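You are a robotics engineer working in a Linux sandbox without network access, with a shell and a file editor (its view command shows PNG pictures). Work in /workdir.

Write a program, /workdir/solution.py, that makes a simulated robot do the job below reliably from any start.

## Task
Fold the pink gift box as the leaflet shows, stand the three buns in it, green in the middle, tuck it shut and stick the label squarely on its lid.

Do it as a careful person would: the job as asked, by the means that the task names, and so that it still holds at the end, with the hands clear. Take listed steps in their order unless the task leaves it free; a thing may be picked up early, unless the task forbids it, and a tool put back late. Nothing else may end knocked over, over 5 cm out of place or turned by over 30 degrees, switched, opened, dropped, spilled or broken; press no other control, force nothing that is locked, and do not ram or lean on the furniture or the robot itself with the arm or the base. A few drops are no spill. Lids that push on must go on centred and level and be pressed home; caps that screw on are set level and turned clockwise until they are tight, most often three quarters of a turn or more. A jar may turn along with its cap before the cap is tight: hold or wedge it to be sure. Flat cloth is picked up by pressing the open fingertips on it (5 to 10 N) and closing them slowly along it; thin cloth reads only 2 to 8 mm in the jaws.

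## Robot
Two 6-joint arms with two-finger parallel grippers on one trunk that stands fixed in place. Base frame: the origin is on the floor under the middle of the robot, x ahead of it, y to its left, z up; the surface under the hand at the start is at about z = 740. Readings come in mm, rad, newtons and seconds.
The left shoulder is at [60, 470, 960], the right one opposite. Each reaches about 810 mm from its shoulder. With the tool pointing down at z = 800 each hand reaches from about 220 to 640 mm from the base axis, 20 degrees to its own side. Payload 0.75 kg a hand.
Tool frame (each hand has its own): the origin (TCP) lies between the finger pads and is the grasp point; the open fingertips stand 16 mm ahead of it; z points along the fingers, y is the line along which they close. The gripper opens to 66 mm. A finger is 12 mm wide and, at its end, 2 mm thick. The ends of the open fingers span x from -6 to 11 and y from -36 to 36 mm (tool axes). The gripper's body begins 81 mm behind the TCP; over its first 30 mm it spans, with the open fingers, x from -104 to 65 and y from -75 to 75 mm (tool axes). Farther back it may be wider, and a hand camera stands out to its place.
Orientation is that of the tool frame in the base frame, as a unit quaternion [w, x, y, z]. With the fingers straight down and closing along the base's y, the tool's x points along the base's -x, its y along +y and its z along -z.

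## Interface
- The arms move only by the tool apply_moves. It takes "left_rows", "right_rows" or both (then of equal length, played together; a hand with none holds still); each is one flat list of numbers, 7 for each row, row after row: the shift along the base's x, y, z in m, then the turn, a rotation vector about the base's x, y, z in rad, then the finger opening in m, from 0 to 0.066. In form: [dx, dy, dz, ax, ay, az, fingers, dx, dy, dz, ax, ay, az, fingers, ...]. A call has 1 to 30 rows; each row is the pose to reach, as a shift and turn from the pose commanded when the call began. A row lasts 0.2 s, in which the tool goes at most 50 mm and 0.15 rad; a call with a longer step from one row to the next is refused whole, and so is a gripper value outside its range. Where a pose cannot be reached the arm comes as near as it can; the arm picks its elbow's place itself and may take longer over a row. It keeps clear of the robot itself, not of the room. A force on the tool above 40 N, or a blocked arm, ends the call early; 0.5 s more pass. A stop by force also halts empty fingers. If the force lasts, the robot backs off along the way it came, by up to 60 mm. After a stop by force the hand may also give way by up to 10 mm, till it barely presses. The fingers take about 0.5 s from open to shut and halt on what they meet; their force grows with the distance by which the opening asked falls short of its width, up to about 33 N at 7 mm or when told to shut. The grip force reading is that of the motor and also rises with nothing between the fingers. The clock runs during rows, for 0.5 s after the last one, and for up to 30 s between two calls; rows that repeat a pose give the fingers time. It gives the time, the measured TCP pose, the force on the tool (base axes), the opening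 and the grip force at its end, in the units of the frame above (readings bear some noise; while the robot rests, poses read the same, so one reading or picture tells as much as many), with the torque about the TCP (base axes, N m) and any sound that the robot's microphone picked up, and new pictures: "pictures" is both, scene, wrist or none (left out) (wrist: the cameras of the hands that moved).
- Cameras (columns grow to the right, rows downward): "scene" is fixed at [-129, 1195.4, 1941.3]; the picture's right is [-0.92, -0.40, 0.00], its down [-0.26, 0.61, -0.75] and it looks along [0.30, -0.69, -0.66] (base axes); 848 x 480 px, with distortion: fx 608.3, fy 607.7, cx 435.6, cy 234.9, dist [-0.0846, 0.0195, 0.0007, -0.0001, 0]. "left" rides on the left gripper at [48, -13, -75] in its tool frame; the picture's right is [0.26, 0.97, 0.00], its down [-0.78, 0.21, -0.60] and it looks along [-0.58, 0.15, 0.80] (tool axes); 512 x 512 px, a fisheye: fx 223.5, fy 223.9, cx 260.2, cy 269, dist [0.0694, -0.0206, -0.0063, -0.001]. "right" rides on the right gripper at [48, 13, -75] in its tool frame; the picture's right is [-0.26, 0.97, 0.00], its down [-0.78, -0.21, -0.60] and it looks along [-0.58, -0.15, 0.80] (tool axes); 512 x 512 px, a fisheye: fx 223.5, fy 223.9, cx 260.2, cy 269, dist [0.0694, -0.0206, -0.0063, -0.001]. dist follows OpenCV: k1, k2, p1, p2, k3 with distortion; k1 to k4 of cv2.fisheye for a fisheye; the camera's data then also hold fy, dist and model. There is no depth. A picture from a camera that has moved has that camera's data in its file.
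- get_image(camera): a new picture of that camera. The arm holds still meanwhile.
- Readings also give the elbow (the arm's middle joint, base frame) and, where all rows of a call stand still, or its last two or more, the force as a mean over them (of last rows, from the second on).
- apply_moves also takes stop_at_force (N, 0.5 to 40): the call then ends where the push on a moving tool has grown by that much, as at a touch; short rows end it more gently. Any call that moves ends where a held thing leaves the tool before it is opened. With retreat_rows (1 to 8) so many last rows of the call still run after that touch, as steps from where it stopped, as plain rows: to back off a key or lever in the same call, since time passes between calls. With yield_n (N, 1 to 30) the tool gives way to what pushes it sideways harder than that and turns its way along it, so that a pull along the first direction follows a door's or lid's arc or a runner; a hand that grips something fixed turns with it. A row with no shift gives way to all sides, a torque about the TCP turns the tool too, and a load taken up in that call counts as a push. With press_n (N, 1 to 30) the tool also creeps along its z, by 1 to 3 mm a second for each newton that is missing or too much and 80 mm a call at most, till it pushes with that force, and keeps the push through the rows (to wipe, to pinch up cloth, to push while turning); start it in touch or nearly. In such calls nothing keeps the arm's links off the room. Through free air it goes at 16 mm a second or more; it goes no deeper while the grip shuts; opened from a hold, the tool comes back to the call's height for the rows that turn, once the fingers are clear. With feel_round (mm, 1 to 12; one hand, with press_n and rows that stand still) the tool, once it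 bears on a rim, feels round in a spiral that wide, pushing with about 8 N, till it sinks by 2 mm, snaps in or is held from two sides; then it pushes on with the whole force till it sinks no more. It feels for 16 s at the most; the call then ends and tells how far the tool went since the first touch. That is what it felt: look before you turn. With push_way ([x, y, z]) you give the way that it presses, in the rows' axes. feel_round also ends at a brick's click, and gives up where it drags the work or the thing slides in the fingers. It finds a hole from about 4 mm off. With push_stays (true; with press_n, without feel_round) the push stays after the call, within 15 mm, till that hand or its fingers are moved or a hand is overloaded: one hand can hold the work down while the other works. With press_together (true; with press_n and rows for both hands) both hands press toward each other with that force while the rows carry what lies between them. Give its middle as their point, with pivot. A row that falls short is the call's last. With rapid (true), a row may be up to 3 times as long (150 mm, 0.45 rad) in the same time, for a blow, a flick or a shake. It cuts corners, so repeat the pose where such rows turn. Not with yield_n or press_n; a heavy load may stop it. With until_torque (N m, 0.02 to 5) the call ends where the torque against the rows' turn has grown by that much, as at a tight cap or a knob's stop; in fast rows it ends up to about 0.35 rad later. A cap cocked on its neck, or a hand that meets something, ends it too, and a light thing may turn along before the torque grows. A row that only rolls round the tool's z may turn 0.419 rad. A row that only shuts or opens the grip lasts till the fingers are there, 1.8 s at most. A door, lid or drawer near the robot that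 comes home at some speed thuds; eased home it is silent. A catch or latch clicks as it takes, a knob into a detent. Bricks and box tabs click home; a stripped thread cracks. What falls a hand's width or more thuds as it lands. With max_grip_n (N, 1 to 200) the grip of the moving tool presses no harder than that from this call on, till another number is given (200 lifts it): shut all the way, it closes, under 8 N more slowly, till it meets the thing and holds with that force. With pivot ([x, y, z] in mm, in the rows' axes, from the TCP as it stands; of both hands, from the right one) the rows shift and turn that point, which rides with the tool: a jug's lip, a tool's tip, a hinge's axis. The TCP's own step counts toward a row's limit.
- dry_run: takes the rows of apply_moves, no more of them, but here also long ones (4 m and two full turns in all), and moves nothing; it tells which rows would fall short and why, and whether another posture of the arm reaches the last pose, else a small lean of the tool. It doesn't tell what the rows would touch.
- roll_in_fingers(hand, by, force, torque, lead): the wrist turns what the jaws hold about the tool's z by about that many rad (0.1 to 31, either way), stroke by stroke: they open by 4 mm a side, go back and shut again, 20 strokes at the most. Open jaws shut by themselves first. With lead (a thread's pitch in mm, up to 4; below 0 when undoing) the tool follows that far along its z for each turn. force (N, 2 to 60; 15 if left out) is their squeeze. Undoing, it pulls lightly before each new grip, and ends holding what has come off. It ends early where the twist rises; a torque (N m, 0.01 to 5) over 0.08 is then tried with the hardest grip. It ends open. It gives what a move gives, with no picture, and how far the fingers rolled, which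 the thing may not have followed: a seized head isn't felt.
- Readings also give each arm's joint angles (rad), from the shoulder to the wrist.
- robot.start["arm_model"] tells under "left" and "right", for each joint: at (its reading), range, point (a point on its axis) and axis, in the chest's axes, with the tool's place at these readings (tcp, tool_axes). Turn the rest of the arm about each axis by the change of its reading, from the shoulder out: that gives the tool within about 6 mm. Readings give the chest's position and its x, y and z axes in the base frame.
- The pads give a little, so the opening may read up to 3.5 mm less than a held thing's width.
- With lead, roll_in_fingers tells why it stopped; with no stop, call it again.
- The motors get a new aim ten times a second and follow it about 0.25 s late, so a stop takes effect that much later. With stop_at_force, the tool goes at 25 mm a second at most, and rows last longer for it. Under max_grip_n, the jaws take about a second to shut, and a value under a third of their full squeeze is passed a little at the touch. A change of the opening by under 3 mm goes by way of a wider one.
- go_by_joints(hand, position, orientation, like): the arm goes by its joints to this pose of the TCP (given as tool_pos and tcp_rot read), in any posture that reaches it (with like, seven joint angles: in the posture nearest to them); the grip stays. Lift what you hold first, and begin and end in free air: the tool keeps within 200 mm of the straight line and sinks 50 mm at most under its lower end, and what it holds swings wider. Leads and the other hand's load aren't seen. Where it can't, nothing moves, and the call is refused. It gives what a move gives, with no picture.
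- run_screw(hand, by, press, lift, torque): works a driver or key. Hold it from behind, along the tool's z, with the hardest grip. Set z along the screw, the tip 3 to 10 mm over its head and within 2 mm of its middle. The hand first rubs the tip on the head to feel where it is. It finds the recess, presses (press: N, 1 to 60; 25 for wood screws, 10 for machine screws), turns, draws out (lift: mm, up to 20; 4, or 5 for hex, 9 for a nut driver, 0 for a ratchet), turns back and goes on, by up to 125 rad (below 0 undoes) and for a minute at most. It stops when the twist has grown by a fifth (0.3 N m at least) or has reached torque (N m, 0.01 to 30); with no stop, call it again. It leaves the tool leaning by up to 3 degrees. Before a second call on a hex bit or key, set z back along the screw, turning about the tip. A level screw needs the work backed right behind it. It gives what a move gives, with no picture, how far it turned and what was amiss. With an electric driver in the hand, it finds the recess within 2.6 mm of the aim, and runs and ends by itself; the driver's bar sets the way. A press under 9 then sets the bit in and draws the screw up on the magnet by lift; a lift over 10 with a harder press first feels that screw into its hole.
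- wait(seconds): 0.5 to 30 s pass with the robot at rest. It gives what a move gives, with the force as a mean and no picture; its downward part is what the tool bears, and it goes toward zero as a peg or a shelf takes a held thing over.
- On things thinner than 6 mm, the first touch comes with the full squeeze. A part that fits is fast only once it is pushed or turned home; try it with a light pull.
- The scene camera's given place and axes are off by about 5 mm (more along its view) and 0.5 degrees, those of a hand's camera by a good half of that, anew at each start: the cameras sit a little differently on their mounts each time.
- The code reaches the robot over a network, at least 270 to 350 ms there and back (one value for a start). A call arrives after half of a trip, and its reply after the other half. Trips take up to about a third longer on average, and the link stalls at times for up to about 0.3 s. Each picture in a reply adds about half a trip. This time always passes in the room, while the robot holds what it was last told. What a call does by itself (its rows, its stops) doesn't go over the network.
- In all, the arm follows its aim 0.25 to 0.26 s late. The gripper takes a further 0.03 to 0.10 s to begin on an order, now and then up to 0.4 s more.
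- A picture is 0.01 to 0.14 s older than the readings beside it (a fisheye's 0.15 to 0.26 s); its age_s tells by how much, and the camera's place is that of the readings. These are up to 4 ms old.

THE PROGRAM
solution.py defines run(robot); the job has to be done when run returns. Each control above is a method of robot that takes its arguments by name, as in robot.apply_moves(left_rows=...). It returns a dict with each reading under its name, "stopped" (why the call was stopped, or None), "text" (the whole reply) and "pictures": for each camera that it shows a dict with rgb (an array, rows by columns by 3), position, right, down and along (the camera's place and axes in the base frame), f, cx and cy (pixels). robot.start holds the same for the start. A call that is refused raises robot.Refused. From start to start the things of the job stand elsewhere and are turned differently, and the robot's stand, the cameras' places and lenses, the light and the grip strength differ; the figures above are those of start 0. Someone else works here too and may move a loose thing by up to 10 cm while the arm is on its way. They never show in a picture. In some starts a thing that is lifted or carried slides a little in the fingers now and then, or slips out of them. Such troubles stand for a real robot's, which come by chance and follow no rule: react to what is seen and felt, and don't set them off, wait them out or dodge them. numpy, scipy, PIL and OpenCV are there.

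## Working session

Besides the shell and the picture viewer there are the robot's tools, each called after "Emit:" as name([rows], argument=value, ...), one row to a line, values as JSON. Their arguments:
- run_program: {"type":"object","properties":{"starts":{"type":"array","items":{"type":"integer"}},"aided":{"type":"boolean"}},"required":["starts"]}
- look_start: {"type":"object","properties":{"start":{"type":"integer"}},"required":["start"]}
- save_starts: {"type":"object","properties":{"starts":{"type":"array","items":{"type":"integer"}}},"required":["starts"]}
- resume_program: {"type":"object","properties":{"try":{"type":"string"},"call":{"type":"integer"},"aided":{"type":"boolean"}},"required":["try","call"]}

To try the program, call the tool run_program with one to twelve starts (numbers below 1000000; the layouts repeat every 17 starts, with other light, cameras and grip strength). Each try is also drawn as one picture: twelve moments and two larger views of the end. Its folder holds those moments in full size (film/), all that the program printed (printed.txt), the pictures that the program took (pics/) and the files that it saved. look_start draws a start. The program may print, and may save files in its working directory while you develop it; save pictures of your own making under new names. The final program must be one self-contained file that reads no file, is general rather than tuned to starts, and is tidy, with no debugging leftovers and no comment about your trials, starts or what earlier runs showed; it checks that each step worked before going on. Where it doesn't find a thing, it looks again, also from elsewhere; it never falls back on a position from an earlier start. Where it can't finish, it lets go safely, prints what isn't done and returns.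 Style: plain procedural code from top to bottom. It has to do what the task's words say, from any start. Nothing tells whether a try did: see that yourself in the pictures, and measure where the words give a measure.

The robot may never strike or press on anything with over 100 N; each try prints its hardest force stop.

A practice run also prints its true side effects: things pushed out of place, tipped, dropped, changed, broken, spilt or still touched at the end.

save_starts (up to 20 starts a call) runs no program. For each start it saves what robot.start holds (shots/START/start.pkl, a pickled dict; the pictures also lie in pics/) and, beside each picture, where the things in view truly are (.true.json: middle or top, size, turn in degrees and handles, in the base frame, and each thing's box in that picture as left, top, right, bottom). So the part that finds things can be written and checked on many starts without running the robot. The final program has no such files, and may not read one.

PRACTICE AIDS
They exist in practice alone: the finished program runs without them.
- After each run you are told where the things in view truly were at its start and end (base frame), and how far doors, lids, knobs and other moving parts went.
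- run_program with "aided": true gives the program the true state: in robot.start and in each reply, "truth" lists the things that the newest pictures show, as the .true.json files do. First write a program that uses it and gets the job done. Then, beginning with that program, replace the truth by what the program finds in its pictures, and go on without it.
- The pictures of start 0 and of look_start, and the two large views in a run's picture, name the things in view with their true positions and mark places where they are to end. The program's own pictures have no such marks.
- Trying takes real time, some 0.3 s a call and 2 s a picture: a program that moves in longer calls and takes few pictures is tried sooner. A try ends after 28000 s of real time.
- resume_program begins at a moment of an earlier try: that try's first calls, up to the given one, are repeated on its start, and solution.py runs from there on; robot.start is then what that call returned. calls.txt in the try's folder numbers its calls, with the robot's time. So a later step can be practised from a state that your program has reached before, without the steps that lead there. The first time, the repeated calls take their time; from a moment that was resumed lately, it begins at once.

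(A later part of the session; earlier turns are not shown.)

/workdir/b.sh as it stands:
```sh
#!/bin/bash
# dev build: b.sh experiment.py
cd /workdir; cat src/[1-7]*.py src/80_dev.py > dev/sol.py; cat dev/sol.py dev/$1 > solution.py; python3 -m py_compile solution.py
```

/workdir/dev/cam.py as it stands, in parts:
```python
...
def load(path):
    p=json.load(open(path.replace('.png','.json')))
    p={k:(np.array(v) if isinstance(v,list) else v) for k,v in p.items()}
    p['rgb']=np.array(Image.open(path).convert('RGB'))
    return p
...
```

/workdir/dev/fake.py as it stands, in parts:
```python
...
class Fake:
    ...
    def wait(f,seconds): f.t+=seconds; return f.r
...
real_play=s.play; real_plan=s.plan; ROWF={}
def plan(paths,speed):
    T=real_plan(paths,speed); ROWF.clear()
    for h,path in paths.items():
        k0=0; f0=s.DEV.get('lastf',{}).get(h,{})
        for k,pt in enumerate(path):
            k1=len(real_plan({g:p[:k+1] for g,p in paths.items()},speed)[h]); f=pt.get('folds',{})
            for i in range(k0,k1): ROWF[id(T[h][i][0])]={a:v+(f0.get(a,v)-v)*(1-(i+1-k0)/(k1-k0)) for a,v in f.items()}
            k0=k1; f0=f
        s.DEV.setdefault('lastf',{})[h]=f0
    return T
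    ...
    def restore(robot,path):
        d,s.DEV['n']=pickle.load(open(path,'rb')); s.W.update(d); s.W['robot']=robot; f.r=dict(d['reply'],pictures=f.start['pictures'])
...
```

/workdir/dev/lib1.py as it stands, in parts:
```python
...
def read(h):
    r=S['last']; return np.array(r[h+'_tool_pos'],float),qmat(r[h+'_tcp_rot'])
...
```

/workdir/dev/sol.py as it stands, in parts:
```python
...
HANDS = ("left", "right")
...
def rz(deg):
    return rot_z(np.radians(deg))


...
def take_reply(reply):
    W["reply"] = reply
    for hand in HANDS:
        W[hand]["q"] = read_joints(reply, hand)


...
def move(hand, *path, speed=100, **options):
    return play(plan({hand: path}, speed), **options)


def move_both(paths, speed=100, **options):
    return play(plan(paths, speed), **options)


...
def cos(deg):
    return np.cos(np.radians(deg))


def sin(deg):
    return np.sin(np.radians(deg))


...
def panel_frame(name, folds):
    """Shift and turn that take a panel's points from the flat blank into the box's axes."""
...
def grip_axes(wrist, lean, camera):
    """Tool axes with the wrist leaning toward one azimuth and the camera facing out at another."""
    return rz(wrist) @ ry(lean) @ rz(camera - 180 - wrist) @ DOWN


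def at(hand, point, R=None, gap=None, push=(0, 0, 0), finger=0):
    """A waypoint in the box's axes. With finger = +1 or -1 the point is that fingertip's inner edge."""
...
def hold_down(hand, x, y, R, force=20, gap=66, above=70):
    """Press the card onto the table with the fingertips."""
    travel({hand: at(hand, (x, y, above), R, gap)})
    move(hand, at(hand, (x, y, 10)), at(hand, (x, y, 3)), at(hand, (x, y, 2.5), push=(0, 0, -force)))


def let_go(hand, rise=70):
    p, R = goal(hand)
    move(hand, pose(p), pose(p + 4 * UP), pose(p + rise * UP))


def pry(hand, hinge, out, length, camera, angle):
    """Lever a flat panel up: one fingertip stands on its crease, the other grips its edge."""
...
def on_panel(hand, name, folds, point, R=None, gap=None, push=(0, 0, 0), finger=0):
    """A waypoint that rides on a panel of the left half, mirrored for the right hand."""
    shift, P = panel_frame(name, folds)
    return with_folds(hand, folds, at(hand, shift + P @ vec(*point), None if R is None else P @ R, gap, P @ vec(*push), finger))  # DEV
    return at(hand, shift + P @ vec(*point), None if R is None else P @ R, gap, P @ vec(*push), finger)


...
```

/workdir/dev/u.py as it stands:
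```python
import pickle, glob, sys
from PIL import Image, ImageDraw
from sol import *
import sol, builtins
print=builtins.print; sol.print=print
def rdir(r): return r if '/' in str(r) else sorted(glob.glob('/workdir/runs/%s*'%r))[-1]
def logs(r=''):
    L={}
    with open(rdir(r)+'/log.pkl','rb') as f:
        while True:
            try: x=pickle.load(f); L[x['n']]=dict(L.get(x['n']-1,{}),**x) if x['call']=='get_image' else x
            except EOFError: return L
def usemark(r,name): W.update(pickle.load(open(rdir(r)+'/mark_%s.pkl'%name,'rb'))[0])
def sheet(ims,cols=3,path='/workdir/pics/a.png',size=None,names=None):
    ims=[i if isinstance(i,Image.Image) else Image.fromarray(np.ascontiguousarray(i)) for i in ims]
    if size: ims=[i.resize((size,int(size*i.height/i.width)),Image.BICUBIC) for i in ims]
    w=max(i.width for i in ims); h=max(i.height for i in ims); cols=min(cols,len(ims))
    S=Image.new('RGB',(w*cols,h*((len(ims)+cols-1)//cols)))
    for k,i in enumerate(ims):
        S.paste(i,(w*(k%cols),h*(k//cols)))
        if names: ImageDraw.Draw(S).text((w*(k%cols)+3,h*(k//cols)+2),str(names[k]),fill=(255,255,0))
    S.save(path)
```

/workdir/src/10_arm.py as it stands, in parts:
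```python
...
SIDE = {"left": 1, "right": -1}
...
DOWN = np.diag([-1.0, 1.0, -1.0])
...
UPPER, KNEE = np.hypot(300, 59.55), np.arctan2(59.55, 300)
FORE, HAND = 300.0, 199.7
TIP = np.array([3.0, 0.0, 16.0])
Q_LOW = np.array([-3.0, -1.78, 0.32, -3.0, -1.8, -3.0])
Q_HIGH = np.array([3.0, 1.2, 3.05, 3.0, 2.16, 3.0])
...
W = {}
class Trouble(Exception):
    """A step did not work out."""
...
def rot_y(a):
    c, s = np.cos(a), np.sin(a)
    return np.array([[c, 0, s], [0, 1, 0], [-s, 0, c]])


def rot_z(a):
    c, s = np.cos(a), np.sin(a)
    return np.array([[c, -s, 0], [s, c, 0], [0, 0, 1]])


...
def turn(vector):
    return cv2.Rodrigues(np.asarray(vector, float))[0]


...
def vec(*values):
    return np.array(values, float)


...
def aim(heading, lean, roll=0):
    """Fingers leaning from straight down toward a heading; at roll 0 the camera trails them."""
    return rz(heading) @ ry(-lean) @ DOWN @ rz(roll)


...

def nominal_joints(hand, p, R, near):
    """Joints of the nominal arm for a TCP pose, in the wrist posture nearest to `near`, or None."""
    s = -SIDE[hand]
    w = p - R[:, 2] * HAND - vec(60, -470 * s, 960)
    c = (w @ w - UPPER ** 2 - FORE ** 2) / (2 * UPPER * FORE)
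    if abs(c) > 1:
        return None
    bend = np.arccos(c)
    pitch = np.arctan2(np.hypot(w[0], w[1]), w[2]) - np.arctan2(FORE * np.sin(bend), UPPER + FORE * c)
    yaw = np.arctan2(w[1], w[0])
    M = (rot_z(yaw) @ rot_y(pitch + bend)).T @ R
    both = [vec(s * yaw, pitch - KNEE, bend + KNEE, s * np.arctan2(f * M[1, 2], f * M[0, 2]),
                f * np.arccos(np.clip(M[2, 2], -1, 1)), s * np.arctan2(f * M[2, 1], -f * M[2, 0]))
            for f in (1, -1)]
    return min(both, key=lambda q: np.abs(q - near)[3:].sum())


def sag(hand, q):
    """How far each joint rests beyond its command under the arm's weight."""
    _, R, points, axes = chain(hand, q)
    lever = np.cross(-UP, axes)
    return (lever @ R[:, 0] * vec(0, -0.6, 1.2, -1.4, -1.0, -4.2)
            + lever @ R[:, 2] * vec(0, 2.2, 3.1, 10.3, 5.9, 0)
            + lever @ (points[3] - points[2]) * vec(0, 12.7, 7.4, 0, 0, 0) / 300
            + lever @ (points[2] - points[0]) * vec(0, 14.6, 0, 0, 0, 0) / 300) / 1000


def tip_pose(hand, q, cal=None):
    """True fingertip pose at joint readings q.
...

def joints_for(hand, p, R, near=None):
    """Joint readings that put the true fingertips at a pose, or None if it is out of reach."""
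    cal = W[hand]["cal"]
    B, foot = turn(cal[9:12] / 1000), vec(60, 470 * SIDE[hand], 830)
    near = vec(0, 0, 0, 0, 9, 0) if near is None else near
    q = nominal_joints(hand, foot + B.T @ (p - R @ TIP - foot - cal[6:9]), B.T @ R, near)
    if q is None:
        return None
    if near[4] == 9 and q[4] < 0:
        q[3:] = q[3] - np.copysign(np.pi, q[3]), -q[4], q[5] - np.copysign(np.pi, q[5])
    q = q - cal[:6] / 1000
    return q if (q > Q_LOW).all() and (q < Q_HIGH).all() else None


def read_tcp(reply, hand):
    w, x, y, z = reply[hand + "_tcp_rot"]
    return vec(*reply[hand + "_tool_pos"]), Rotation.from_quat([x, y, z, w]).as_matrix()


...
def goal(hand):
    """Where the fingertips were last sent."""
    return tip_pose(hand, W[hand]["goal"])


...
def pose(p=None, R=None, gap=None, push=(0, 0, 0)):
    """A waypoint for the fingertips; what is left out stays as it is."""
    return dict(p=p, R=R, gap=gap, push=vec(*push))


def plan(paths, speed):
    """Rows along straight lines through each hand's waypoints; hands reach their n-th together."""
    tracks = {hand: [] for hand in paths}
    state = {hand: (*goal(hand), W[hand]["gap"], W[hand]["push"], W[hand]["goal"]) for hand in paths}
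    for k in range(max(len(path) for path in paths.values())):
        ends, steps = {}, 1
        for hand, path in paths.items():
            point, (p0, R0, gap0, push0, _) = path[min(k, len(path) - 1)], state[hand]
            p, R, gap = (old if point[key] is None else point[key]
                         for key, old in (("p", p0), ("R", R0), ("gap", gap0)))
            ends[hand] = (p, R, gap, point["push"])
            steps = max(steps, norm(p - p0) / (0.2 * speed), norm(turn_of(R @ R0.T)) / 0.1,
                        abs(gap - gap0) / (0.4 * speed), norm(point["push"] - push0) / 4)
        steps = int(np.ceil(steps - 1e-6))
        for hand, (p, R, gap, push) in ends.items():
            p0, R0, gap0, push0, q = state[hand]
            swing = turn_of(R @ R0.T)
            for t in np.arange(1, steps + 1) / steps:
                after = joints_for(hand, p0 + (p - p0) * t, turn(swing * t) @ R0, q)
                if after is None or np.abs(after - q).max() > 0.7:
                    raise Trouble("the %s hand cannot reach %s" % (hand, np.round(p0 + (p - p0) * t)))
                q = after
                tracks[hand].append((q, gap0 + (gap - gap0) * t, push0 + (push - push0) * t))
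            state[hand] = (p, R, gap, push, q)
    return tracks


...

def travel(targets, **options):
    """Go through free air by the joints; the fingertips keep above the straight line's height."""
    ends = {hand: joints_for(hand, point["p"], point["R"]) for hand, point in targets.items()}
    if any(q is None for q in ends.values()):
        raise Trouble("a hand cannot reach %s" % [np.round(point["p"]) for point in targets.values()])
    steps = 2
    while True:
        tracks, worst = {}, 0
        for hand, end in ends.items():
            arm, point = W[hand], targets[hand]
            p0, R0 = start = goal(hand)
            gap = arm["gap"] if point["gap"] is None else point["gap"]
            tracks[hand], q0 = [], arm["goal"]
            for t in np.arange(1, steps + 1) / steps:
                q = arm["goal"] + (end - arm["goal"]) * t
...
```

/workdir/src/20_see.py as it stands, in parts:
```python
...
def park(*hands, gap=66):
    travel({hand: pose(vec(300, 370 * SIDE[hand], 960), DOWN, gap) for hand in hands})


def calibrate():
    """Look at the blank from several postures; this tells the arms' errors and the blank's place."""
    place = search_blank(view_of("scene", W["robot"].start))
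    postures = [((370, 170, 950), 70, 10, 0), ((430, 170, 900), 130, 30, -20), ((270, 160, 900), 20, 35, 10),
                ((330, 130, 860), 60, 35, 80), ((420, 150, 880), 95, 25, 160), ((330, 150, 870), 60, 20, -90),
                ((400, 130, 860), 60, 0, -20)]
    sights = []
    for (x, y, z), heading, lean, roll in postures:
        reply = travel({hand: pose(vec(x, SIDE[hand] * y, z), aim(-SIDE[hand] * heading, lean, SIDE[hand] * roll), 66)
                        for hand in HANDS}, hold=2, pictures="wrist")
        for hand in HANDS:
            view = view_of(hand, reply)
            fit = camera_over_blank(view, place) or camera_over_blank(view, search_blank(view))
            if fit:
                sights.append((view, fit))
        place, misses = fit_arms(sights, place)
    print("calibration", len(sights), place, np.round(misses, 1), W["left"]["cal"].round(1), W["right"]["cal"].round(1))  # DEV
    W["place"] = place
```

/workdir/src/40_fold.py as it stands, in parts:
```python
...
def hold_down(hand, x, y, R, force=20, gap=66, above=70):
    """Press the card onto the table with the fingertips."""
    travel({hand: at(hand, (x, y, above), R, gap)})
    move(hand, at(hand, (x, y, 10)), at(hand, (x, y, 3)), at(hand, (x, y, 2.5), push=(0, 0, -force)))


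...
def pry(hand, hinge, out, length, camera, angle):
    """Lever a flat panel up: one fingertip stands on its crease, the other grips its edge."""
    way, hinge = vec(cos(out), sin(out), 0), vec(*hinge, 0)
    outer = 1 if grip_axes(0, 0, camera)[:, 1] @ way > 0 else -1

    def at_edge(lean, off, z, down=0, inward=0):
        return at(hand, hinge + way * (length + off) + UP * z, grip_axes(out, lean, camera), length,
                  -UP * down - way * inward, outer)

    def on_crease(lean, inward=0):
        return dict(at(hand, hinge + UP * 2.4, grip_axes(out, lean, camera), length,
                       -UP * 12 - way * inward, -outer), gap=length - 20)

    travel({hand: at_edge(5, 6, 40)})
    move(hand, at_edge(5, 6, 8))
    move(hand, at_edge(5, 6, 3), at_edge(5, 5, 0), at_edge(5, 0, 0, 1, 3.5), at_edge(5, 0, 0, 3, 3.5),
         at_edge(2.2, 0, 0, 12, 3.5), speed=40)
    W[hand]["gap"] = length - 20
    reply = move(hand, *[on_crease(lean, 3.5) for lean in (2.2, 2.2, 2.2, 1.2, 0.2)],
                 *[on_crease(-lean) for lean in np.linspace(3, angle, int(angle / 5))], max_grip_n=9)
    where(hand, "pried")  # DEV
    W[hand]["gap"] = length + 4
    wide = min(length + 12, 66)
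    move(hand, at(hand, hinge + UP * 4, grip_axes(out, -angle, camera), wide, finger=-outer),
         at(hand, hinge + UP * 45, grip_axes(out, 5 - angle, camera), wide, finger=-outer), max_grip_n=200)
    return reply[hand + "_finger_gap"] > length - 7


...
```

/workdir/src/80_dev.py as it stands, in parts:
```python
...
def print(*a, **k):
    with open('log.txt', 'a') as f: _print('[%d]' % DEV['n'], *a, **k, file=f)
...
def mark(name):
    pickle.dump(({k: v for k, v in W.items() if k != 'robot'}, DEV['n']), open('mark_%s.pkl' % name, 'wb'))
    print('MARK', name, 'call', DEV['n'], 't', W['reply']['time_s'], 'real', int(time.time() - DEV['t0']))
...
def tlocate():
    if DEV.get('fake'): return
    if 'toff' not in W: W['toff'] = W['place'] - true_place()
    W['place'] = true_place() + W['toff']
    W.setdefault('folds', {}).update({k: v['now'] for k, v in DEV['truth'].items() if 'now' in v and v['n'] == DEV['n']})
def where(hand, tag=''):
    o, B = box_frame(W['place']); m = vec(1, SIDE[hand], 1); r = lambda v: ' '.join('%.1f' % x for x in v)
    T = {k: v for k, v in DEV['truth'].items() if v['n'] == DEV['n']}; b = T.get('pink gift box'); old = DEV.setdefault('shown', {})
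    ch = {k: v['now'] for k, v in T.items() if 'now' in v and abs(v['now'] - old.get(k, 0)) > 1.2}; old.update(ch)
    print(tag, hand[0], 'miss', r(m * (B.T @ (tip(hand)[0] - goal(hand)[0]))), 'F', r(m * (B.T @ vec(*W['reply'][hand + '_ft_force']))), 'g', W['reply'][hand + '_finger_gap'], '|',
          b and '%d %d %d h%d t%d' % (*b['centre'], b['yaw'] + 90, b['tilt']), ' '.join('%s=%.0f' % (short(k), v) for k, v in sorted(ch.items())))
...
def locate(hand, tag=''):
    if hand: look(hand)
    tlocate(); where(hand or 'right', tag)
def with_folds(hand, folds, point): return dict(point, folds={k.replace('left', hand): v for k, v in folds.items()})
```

View /workdir/start0/pics/000_scene.png

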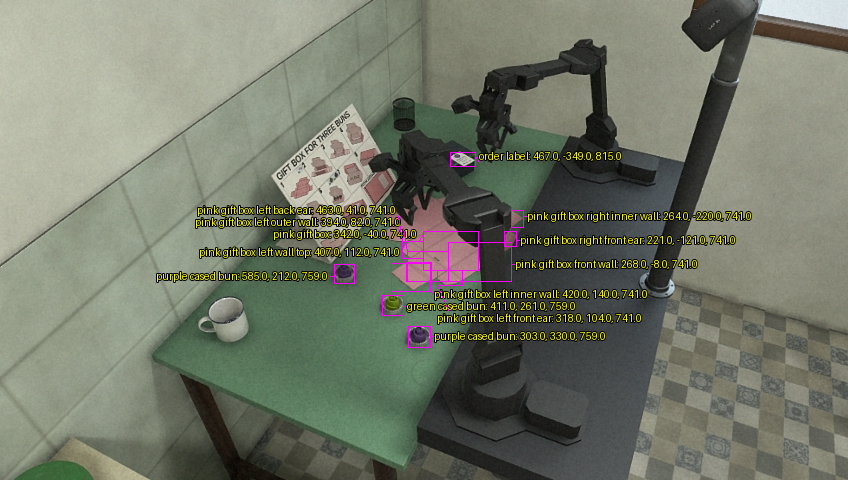

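View /workdir/pics/leaf.png

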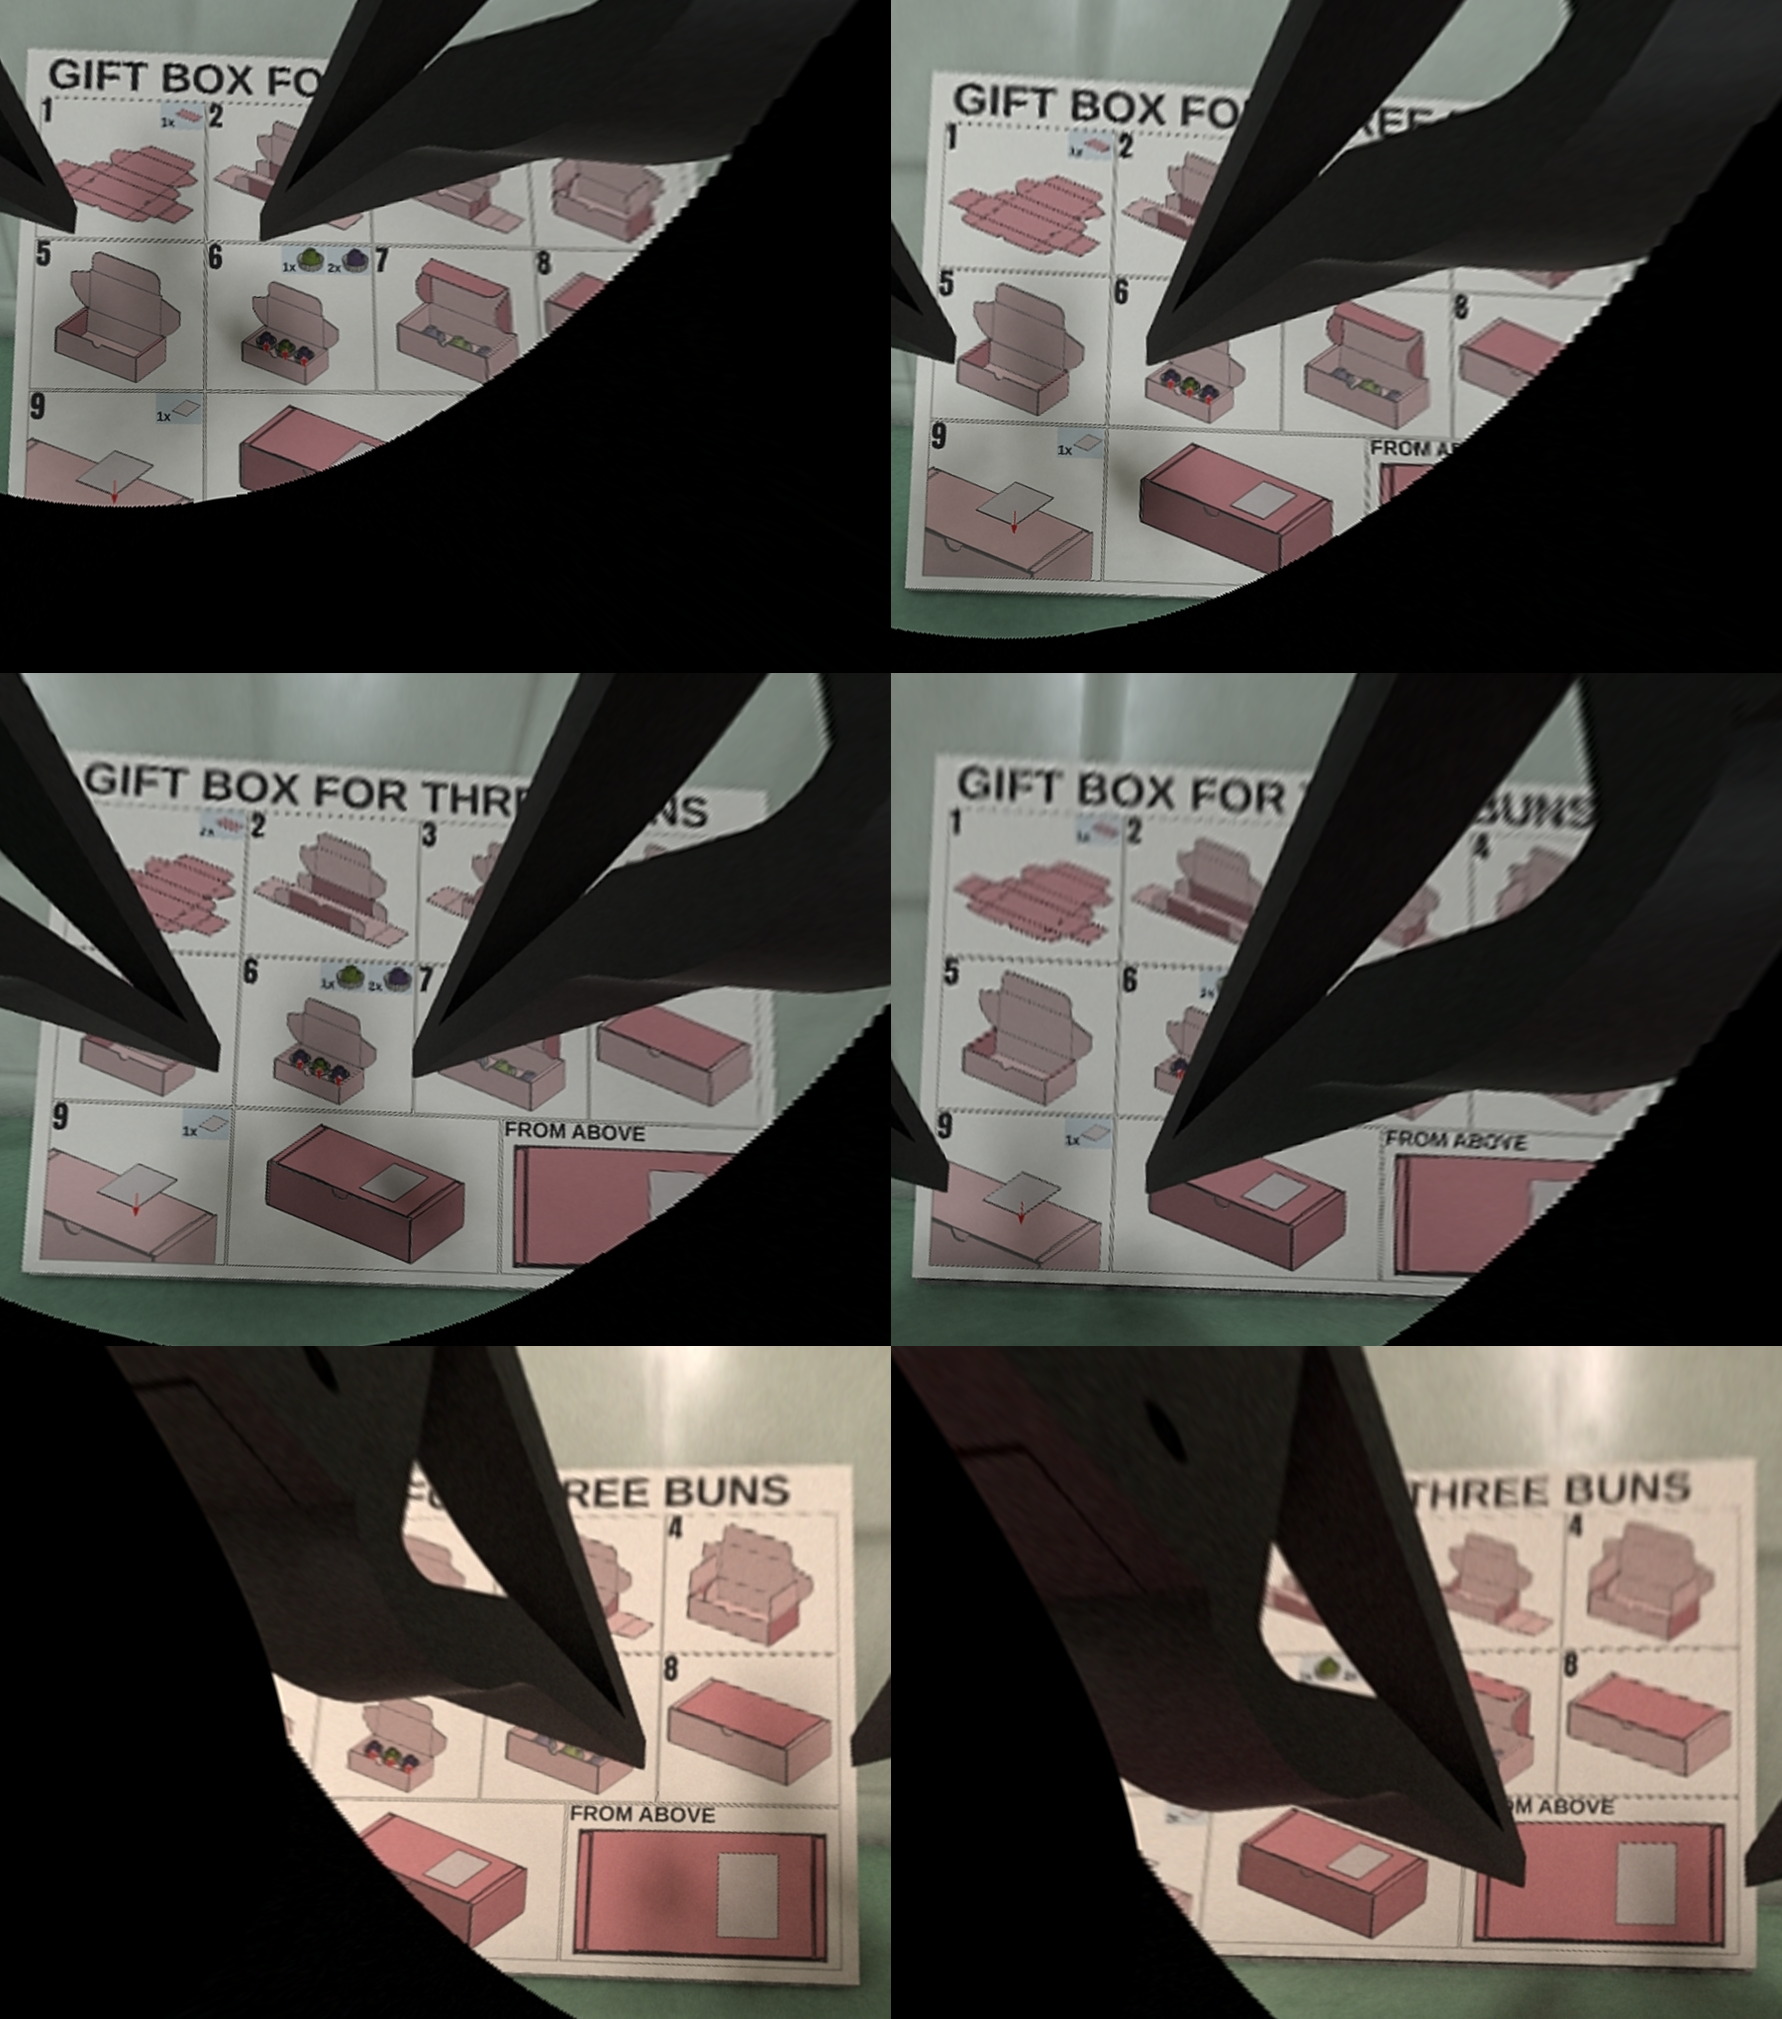

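View /workdir/runs/015_start9/film.png

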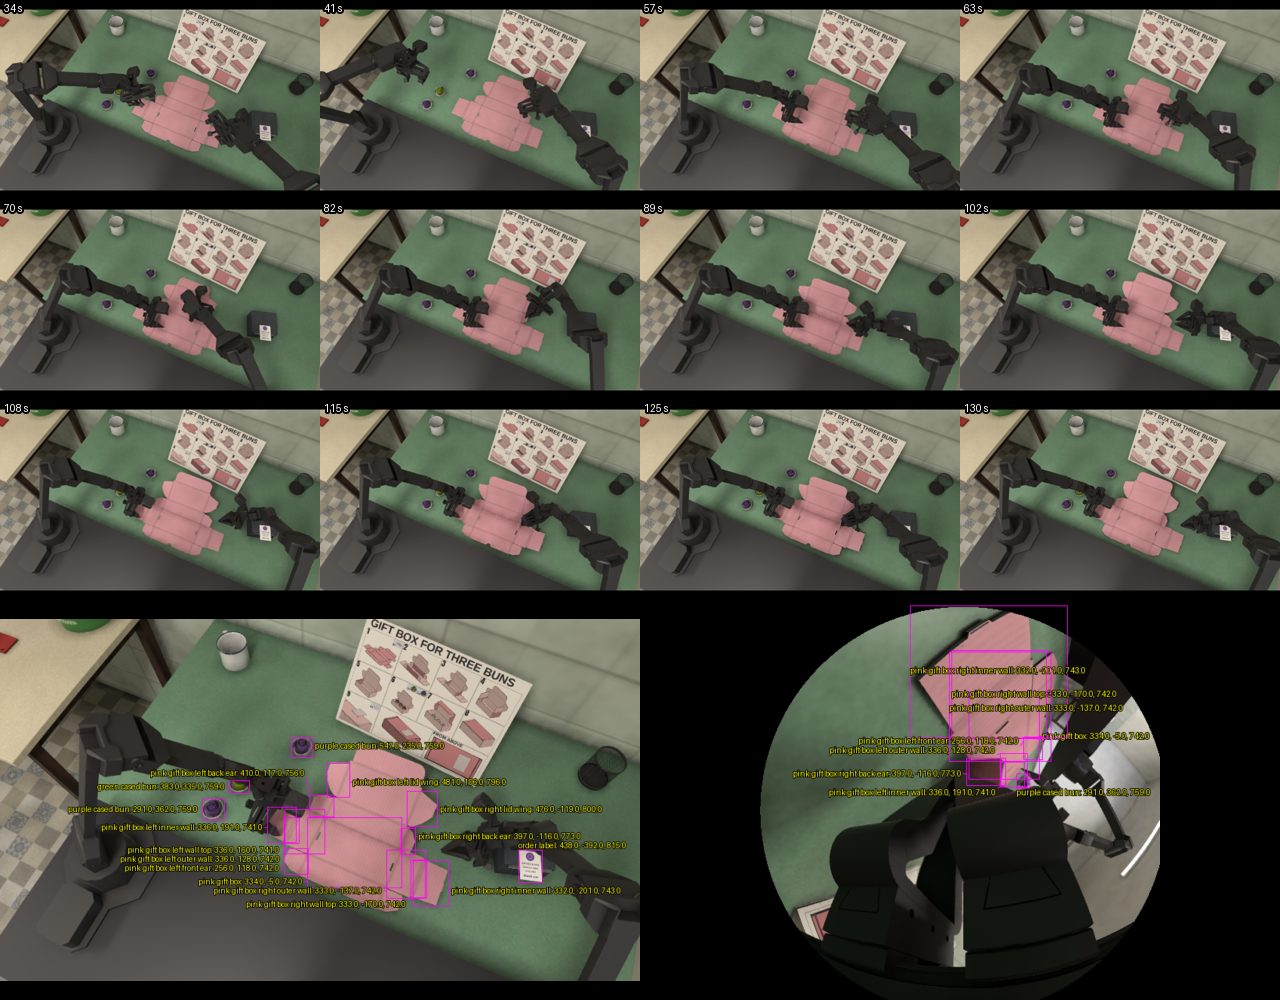

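View /workdir/pics/blank.png

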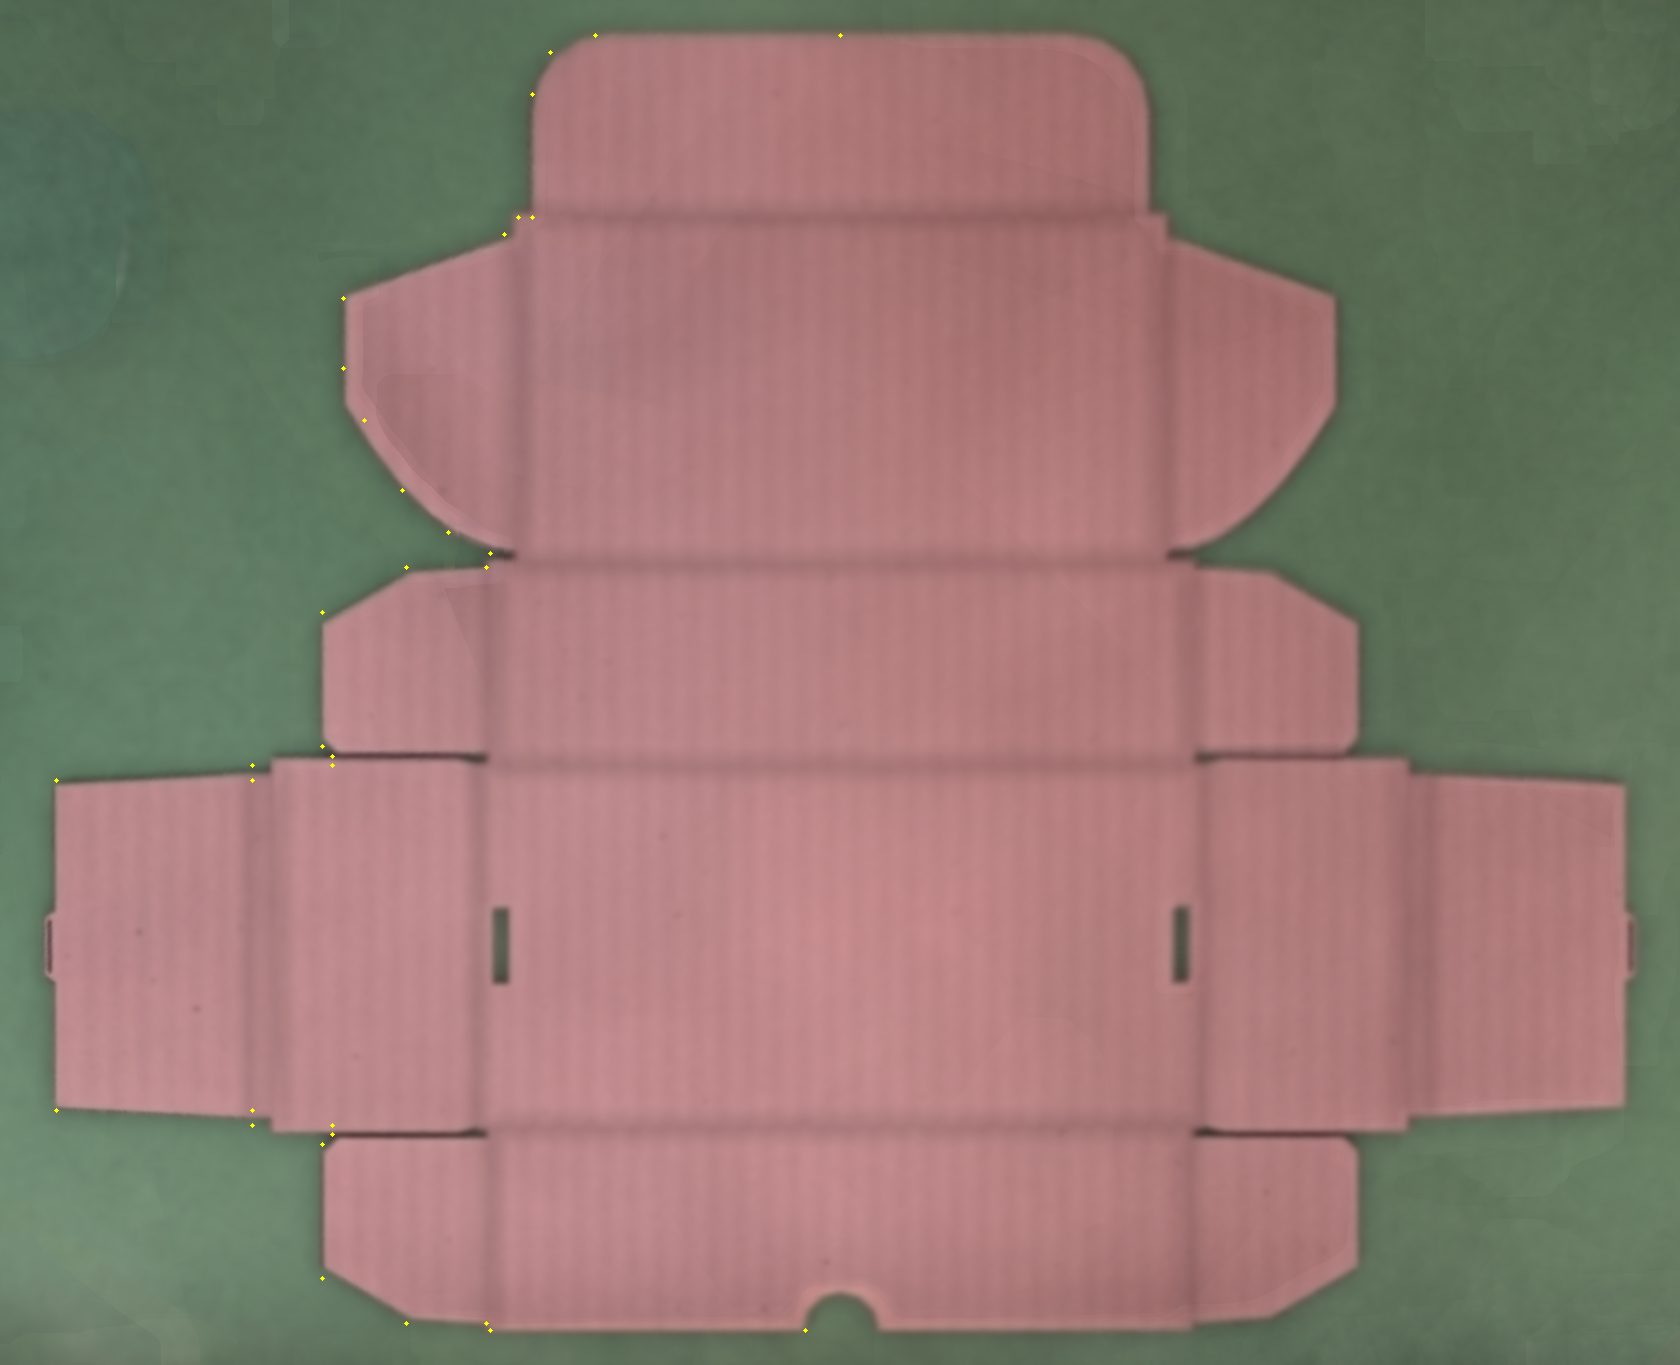

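```bash
cd /workdir && python3 - <<'EOF'
import re
s=open('src/10_arm.py').read()
a=s.index('def nominal_joints'); b=s.index('def sag(')
s=s[:a]+'''def nominal_joints(hand, p, R):
    """Joints of the nominal arm for a TCP pose, in both postures of the wrist."""
    s = -SIDE[hand]
    w = p - R[:, 2] * HAND - vec(60, -470 * s, 960)
    c = (w @ w - UPPER ** 2 - FORE ** 2) / (2 * UPPER * FORE)
    if abs(c) > 1:
        return []
    bend = np.arccos(c)
    pitch = np.arctan2(np.hypot(w[0], w[1]), w[2]) - np.arctan2(FORE * np.sin(bend), UPPER + FORE * c)
    yaw = np.arctan2(w[1], w[0])
    M = (rot_z(yaw) @ rot_y(pitch + bend)).T @ R
    return [vec(s * yaw, pitch - KNEE, bend + KNEE, s * np.arctan2(f * M[1, 2], f * M[0, 2]),
                f * np.arccos(np.clip(M[2, 2], -1, 1)), s * np.arctan2(f * M[2, 1], -f * M[2, 0]))
            for f in (1, -1)]


'''+s[b:]
a=s.index('def joints_for'); b=s.index('def read_tcp')
s=s[:a]+'''def postures(hand, p, R):
    """All joint readings that put the true fingertips at a pose."""
    cal = W[hand]["cal"]
    B, foot = turn(cal[9:12] / 1000), vec(60, 470 * SIDE[hand], 830)
    both = nominal_joints(hand, foot + B.T @ (p - R @ TIP - foot - cal[6:9]), B.T @ R)
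    return [q for q in (q - cal[:6] / 1000 for q in both) if (q > Q_LOW).all() and (q < Q_HIGH).all()]


def joints_for(hand, p, R, near):
    """The posture for a pose that is nearest to `near`, or None if the pose is out of reach."""
    return min(postures(hand, p, R), key=lambda q: np.abs(q - near).sum(), default=None)


'''+s[b:]
s=s.replace('''def plan(paths, speed):
    """Rows along straight lines through each hand's waypoints; hands reach their n-th together."""
    tracks = {hand: [] for hand in paths}
    state = {hand: (*goal(hand), W[hand]["gap"], W[hand]["push"], W[hand]["goal"]) for hand in paths}
''','''def plan(paths, speed, begins=None):
    """Rows along straight lines through each hand's waypoints; hands reach their n-th together."""
    tracks = {hand: [] for hand in paths}
    begins = begins or {hand: W[hand]["goal"] for hand in paths}
    state = {hand: (*tip_pose(hand, q), W[hand]["gap"], W[hand]["push"], q) for hand, q in begins.items()}
''')
a=s.index('def travel('); b=s.index('    steps = 2\n')
s=s[:a]+'''def posture_for(hand, path):
    """The posture at a path's first waypoint from which the hand best follows the rest."""
    best, lowest = None, np.inf
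    for q in postures(hand, path[0]["p"], path[0]["R"]):
        try:
            rows = np.array([row[0] for row in plan({hand: path}, 200, {hand: q})[hand]])
        except Trouble:
            continue
        room = np.minimum(rows - Q_LOW, Q_HIGH - rows)[:, 3:].min()
        cost = np.abs(q - W[hand]["goal"]).sum() + 2 * abs(q[3]) + 30 * max(0.3 - room, 0)
        if cost < lowest:
            best, lowest = q, cost
    if best is None:
        raise Trouble("the %s hand cannot work at %s" % (hand, np.round(path[0]["p"])))
    return best


def travel(paths, **options):
    """Go through free air by the joints to each path's first waypoint, the fingertips in a straight line."""
    targets = {hand: path[0] for hand, path in paths.items()}
    ends = {hand: posture_for(hand, path) for hand, path in paths.items()}
'''+s[b:]
open('src/10_arm.py','w').write(s)
s=open('src/20_see.py').read()
s=s.replace("travel({hand: pose(vec(300, 370 * SIDE[hand], 960), DOWN, gap) for hand in hands})","travel({hand: [pose(vec(300, 370 * SIDE[hand], 960), DOWN, gap)] for hand in hands})")
s=s.replace("travel({hand: pose(vec(x, SIDE[hand] * y, z), aim(-SIDE[hand] * heading, lean, SIDE[hand] * roll), 66)","travel({hand: [pose(vec(x, SIDE[hand] * y, z), aim(-SIDE[hand] * heading, lean, SIDE[hand] * roll), 66)]")
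open('src/20_see.py','w').write(s)
s=open('src/40_fold.py').read()
s=s.replace("travel({hand: at(hand, (x, y, above), R, gap)})","travel({hand: [at(hand, (x, y, above), R, gap), at(hand, (x, y, 0))]})")
s=s.replace("travel({hand: at_edge(5, 6, 40)})","travel({hand: [at_edge(5, 6, 40), on_crease(0), on_crease(-angle)]})")
open('src/40_fold.py','w').write(s)
s=open('dev/fake.py').read()
s=s.replace("def plan(paths,speed):\n","def plan(paths,speed,begins=None):\n    if begins: return real_plan(paths,speed,begins)\n")
open('dev/fake.py','w').write(s)
EOF
python3 -c "import mujoco" ; python3 - <<'EOF'
import json
T=json.load(open('/workdir/shots/9/pics/000_scene.true.json'))
for t in (T if isinstance(T,list) else T['things'])[:5]: print(t)
EOF
tail -c 1500 runs/015_start9/printed.txt
```

```text
{'name': 'pink gift box', 'centre': [351.0, 5.0, 741.0], 'size': [206.0, 103.0, 3.0], 'yaw': -90.0, 'tilt': 0, 'foot_top_z': [740.0, 743.0], 'box': [405, 254, 530, 345]}
{'name': 'purple cased bun', 'centre': [291.0, 362.0, 759.0], 'size': [56.0, 53.0, 39.0], 'yaw': -103.0, 'tilt': 0, 'foot_top_z': [740.0, 779.0], 'box': [268, 238, 297, 266]}
{'name': 'green cased bun', 'centre': [383.0, 335.0, 759.0], 'size': [56.0, 53.0, 39.0], 'yaw': -61.0, 'tilt': 0, 'foot_top_z': [740.0, 779.0], 'box': [304, 204, 331, 231]}
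{'name': 'purple cased bun', 'centre': [547.0, 235.0, 759.0], 'size': [56.0, 53.0, 39.0], 'yaw': 18.0, 'tilt': 0, 'foot_top_z': [740.0, 779.0], 'box': [386, 157, 413, 183]}
{'name': 'order label', 'centre': [438.0, -392.0, 815.0], 'size': [50.0, 70.0, 0.0], 'yaw': -74.0, 'tilt': 0, 'foot_top_z': [815.0, 816.0], 'box': [687, 306, 718, 349]}
```

```bash
cd /workdir && python3 -c "import mujoco; print(mujoco.__version__)" 2>&1 | tail -1; python3 - <<'EOF'
import sys; sys.path.insert(0,'dev')
from u import *
L=logs('015')
for t in L[36]['truth'][:4]: print(t)
EOF
```

```text
3.10.0
{'name': 'pink gift box', 'centre': [337.0, -5.0, 741.0], 'size': [206.0, 103.0, 3.0], 'yaw': -90.0, 'tilt': 0, 'foot_top_z': [740.0, 743.0]}
{'name': 'purple cased bun', 'centre': [291.0, 362.0, 759.0], 'size': [56.0, 53.0, 39.0], 'yaw': -103.0, 'tilt': 0, 'foot_top_z': [740.0, 779.0]}
{'name': 'green cased bun', 'centre': [383.0, 335.0, 759.0], 'size': [56.0, 53.0, 39.0], 'yaw': -61.0, 'tilt': 0, 'foot_top_z': [740.0, 779.0]}
{'name': 'purple cased bun', 'centre': [547.0, 235.0, 759.0], 'size': [56.0, 53.0, 39.0], 'yaw': 18.0, 'tilt': 0, 'foot_top_z': [740.0, 779.0]}
```

```bash
cd /workdir && cat > dev/e11.py <<'EOF'
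def top_pinch(hand,a,gap=0,s=22,psi=12,back=0):
    R=rz(-psi)@grip_axes(180,90,90)
    return on_panel(hand,'front wall',{'front wall':a},vec(-51.5-s,62,1.45)-back*R[:,2],R,gap)
def dev(robot):
    restore(robot,'/workdir/runs/006_start9/mark_cal.pkl'); tlocate(); W['folds']={}
    R=grip_axes(110,10,180)
    travel({h:[at(h,(20,125,40),R,66)] for h in HANDS})
    def both(z,F=0): return {h:at(h,(20,125,z),R,push=(0,0,-F)) for h in HANDS}
    def go(*L,**k): move_both({h:[x[h] for x in L] for h in HANDS},**k); where('left'); where('right')
    go(both(10),both(3),both(2.5,6))
    path=[]
    for W['place'] in np.linspace(W['place'],vec(385,0,0),4)[1:]: path.append(both(2.5,6))
    go(*path,speed=50)
    go(*[both(2.5,f) for f in (5,4,3,2,1,0)]); go(both(5),both(70)); locate('right'); mark('slid')
    hold_down('left',0,85,grip_axes(100,40,100)); locate('right')
    pry('right',(-51,80),180,59,90,50); locate('right'); mark('pry')
    def E(a,dz=0,dx=0): return with_folds('right',{'front wall':a},at('right',(-51.5-58.5*cos(a)-1.5-dx,62,max(58.5*sin(a)-12,6)+dz),grip_axes(90,12,90),50,finger=-1))
    a0=W['folds'].get('front wall',22)
    travel({'right':[E(a0,45,6),top_pinch('right',90,20),top_pinch('right',142)]})
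    move('right',E(a0,0,6),*[E(a) for a in np.linspace(a0,90,8)],speed=60); where('right','raised')
    move('right',top_pinch('right',88,14,40),top_pinch('right',88,14),top_pinch('right',88,0),hold=2); where('right','pinched')
    let_go('left',15); move('left',at('left',(0,140,60)))
    move('right',*[top_pinch('right',a) for a in np.linspace(88,142,8)]); where('right','over')
    take_reply(robot.wait(seconds=8)); where('right','held')
    move('right',*[top_pinch('right',a) for a in np.linspace(142,86,8)]); where('right','back')
    W['place']=vec(325,0,0); move('right',top_pinch('right',86),speed=50); where('right','carried')
    move('right',top_pinch('right',86,24),top_pinch('right',86,24,back=60)); locate('right'); mark('front')
EOF
./b.sh e11.py && python3 dev/fake.py; python3 - <<'EOF'
import sys; sys.path.insert(0,'/workdir/dev')
from u import *
print(grip_axes(90,12,90), panel_frame('front wall',{'front wall':90})[1]@rz(-12)@grip_axes(180,90,90))
EOF
```

```text
  10 go:0<dev:6 5 rows: l table -4 (4 f+); r table -4 (4 f-)
  11 go:0<dev:9 6 rows: l table -4 (0 f+); r table -4 (4 f-)
  12 go:0<dev:10 6 rows: l table -4 (0 f+); r table -4 (0 f-)
  21 pry:18<dev:12 15 rows: r lim 3 (14)
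  22 pry:23<dev:12 5 rows: r lim 3 (0)
Traceback (most recent call last):
  File "/workdir/solution.py", line 761, in run
    try: dev(Spy(robot))
         ~~~^^^^^^^^^^^^
  File "/workdir/solution.py", line 815, in dev
    travel({'right':[E(a0,45,6),top_pinch('right',90,20),top_pinch('right',142)]})
    ~~~~~~^^^^^^^^^^^^^^^^^^^^^^^^^^^^^^^^^^^^^^^^^^^^^^^^^^^^^^^^^^^^^^^^^^^^^^^^
  File "/workdir/solution.py", line 304, in travel
    ends = {hand: posture_for(hand, path) for hand, path in paths.items()}
                  ~~~~~~~~~~~^^^^^^^^^^^^
  File "/workdir/solution.py", line 297, in posture_for
    raise Trouble("the %s hand cannot work at %s" % (hand, np.round(path[0]["p"])))
s.Trouble: the right hand cannot work at [297. -62. 795.]

fake ok 23 calls 29 s [385.   0.   0.]
[[-0.   1.  -0. ]
 [ 1.   0.  -0.2]
 [-0.2 -0.  -1. ]] [[-0.   1.  -0. ]
 [ 1.   0.  -0.2]
 [-0.2 -0.  -1. ]]
```

```bash
cd /workdir && python3 - <<'EOF'
s=open('dev/e11.py').read()
s=s.replace("s=22,psi=12","s=28,psi=18").replace("grip_axes(110,10,180)","grip_axes(0,0,150)").replace("vec(385,0,0)","vec(375,0,0)").replace("59,90,50","59,90,42").replace("grip_axes(90,12,90)","grip_axes(90,18,90)").replace(",62,",",75,")
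s=s.replace(",top_pinch('right',142)]","]")
c="    W['place']=vec(325,0,0); move('right',top_pinch('right',86),speed=50); where('right','carried')\n"
s=s.replace(c,'').replace("    move('right',*[top_pinch('right',a) for a in np.linspace(88,142,8)])",c.replace('86','88')+"    move('right',*[top_pinch('right',a) for a in np.linspace(88,141,8)])").replace('142','141')
open('dev/e11.py','w').write(s)
EOF
./b.sh e11.py && python3 dev/fake.py
```

```text
  26 dev:17 4 rows: r RFE -1 (3 f+)
  29 dev:19 5 rows: r RFE -2 (3 f+); r FW -7 (3 f+); r plate 9 (4 rail)
  30 dev:20 15 rows: r plate 9 (0 rail); r RFE -1 (7 f+)
  32 dev:22 15 rows: r RFE -1 (11 f+); r plate 6 (14 rail)
  33 dev:23 4 rows: r plate 6 (0 rail)
fake ok 34 calls 57 s [325.   0.   0.]
```

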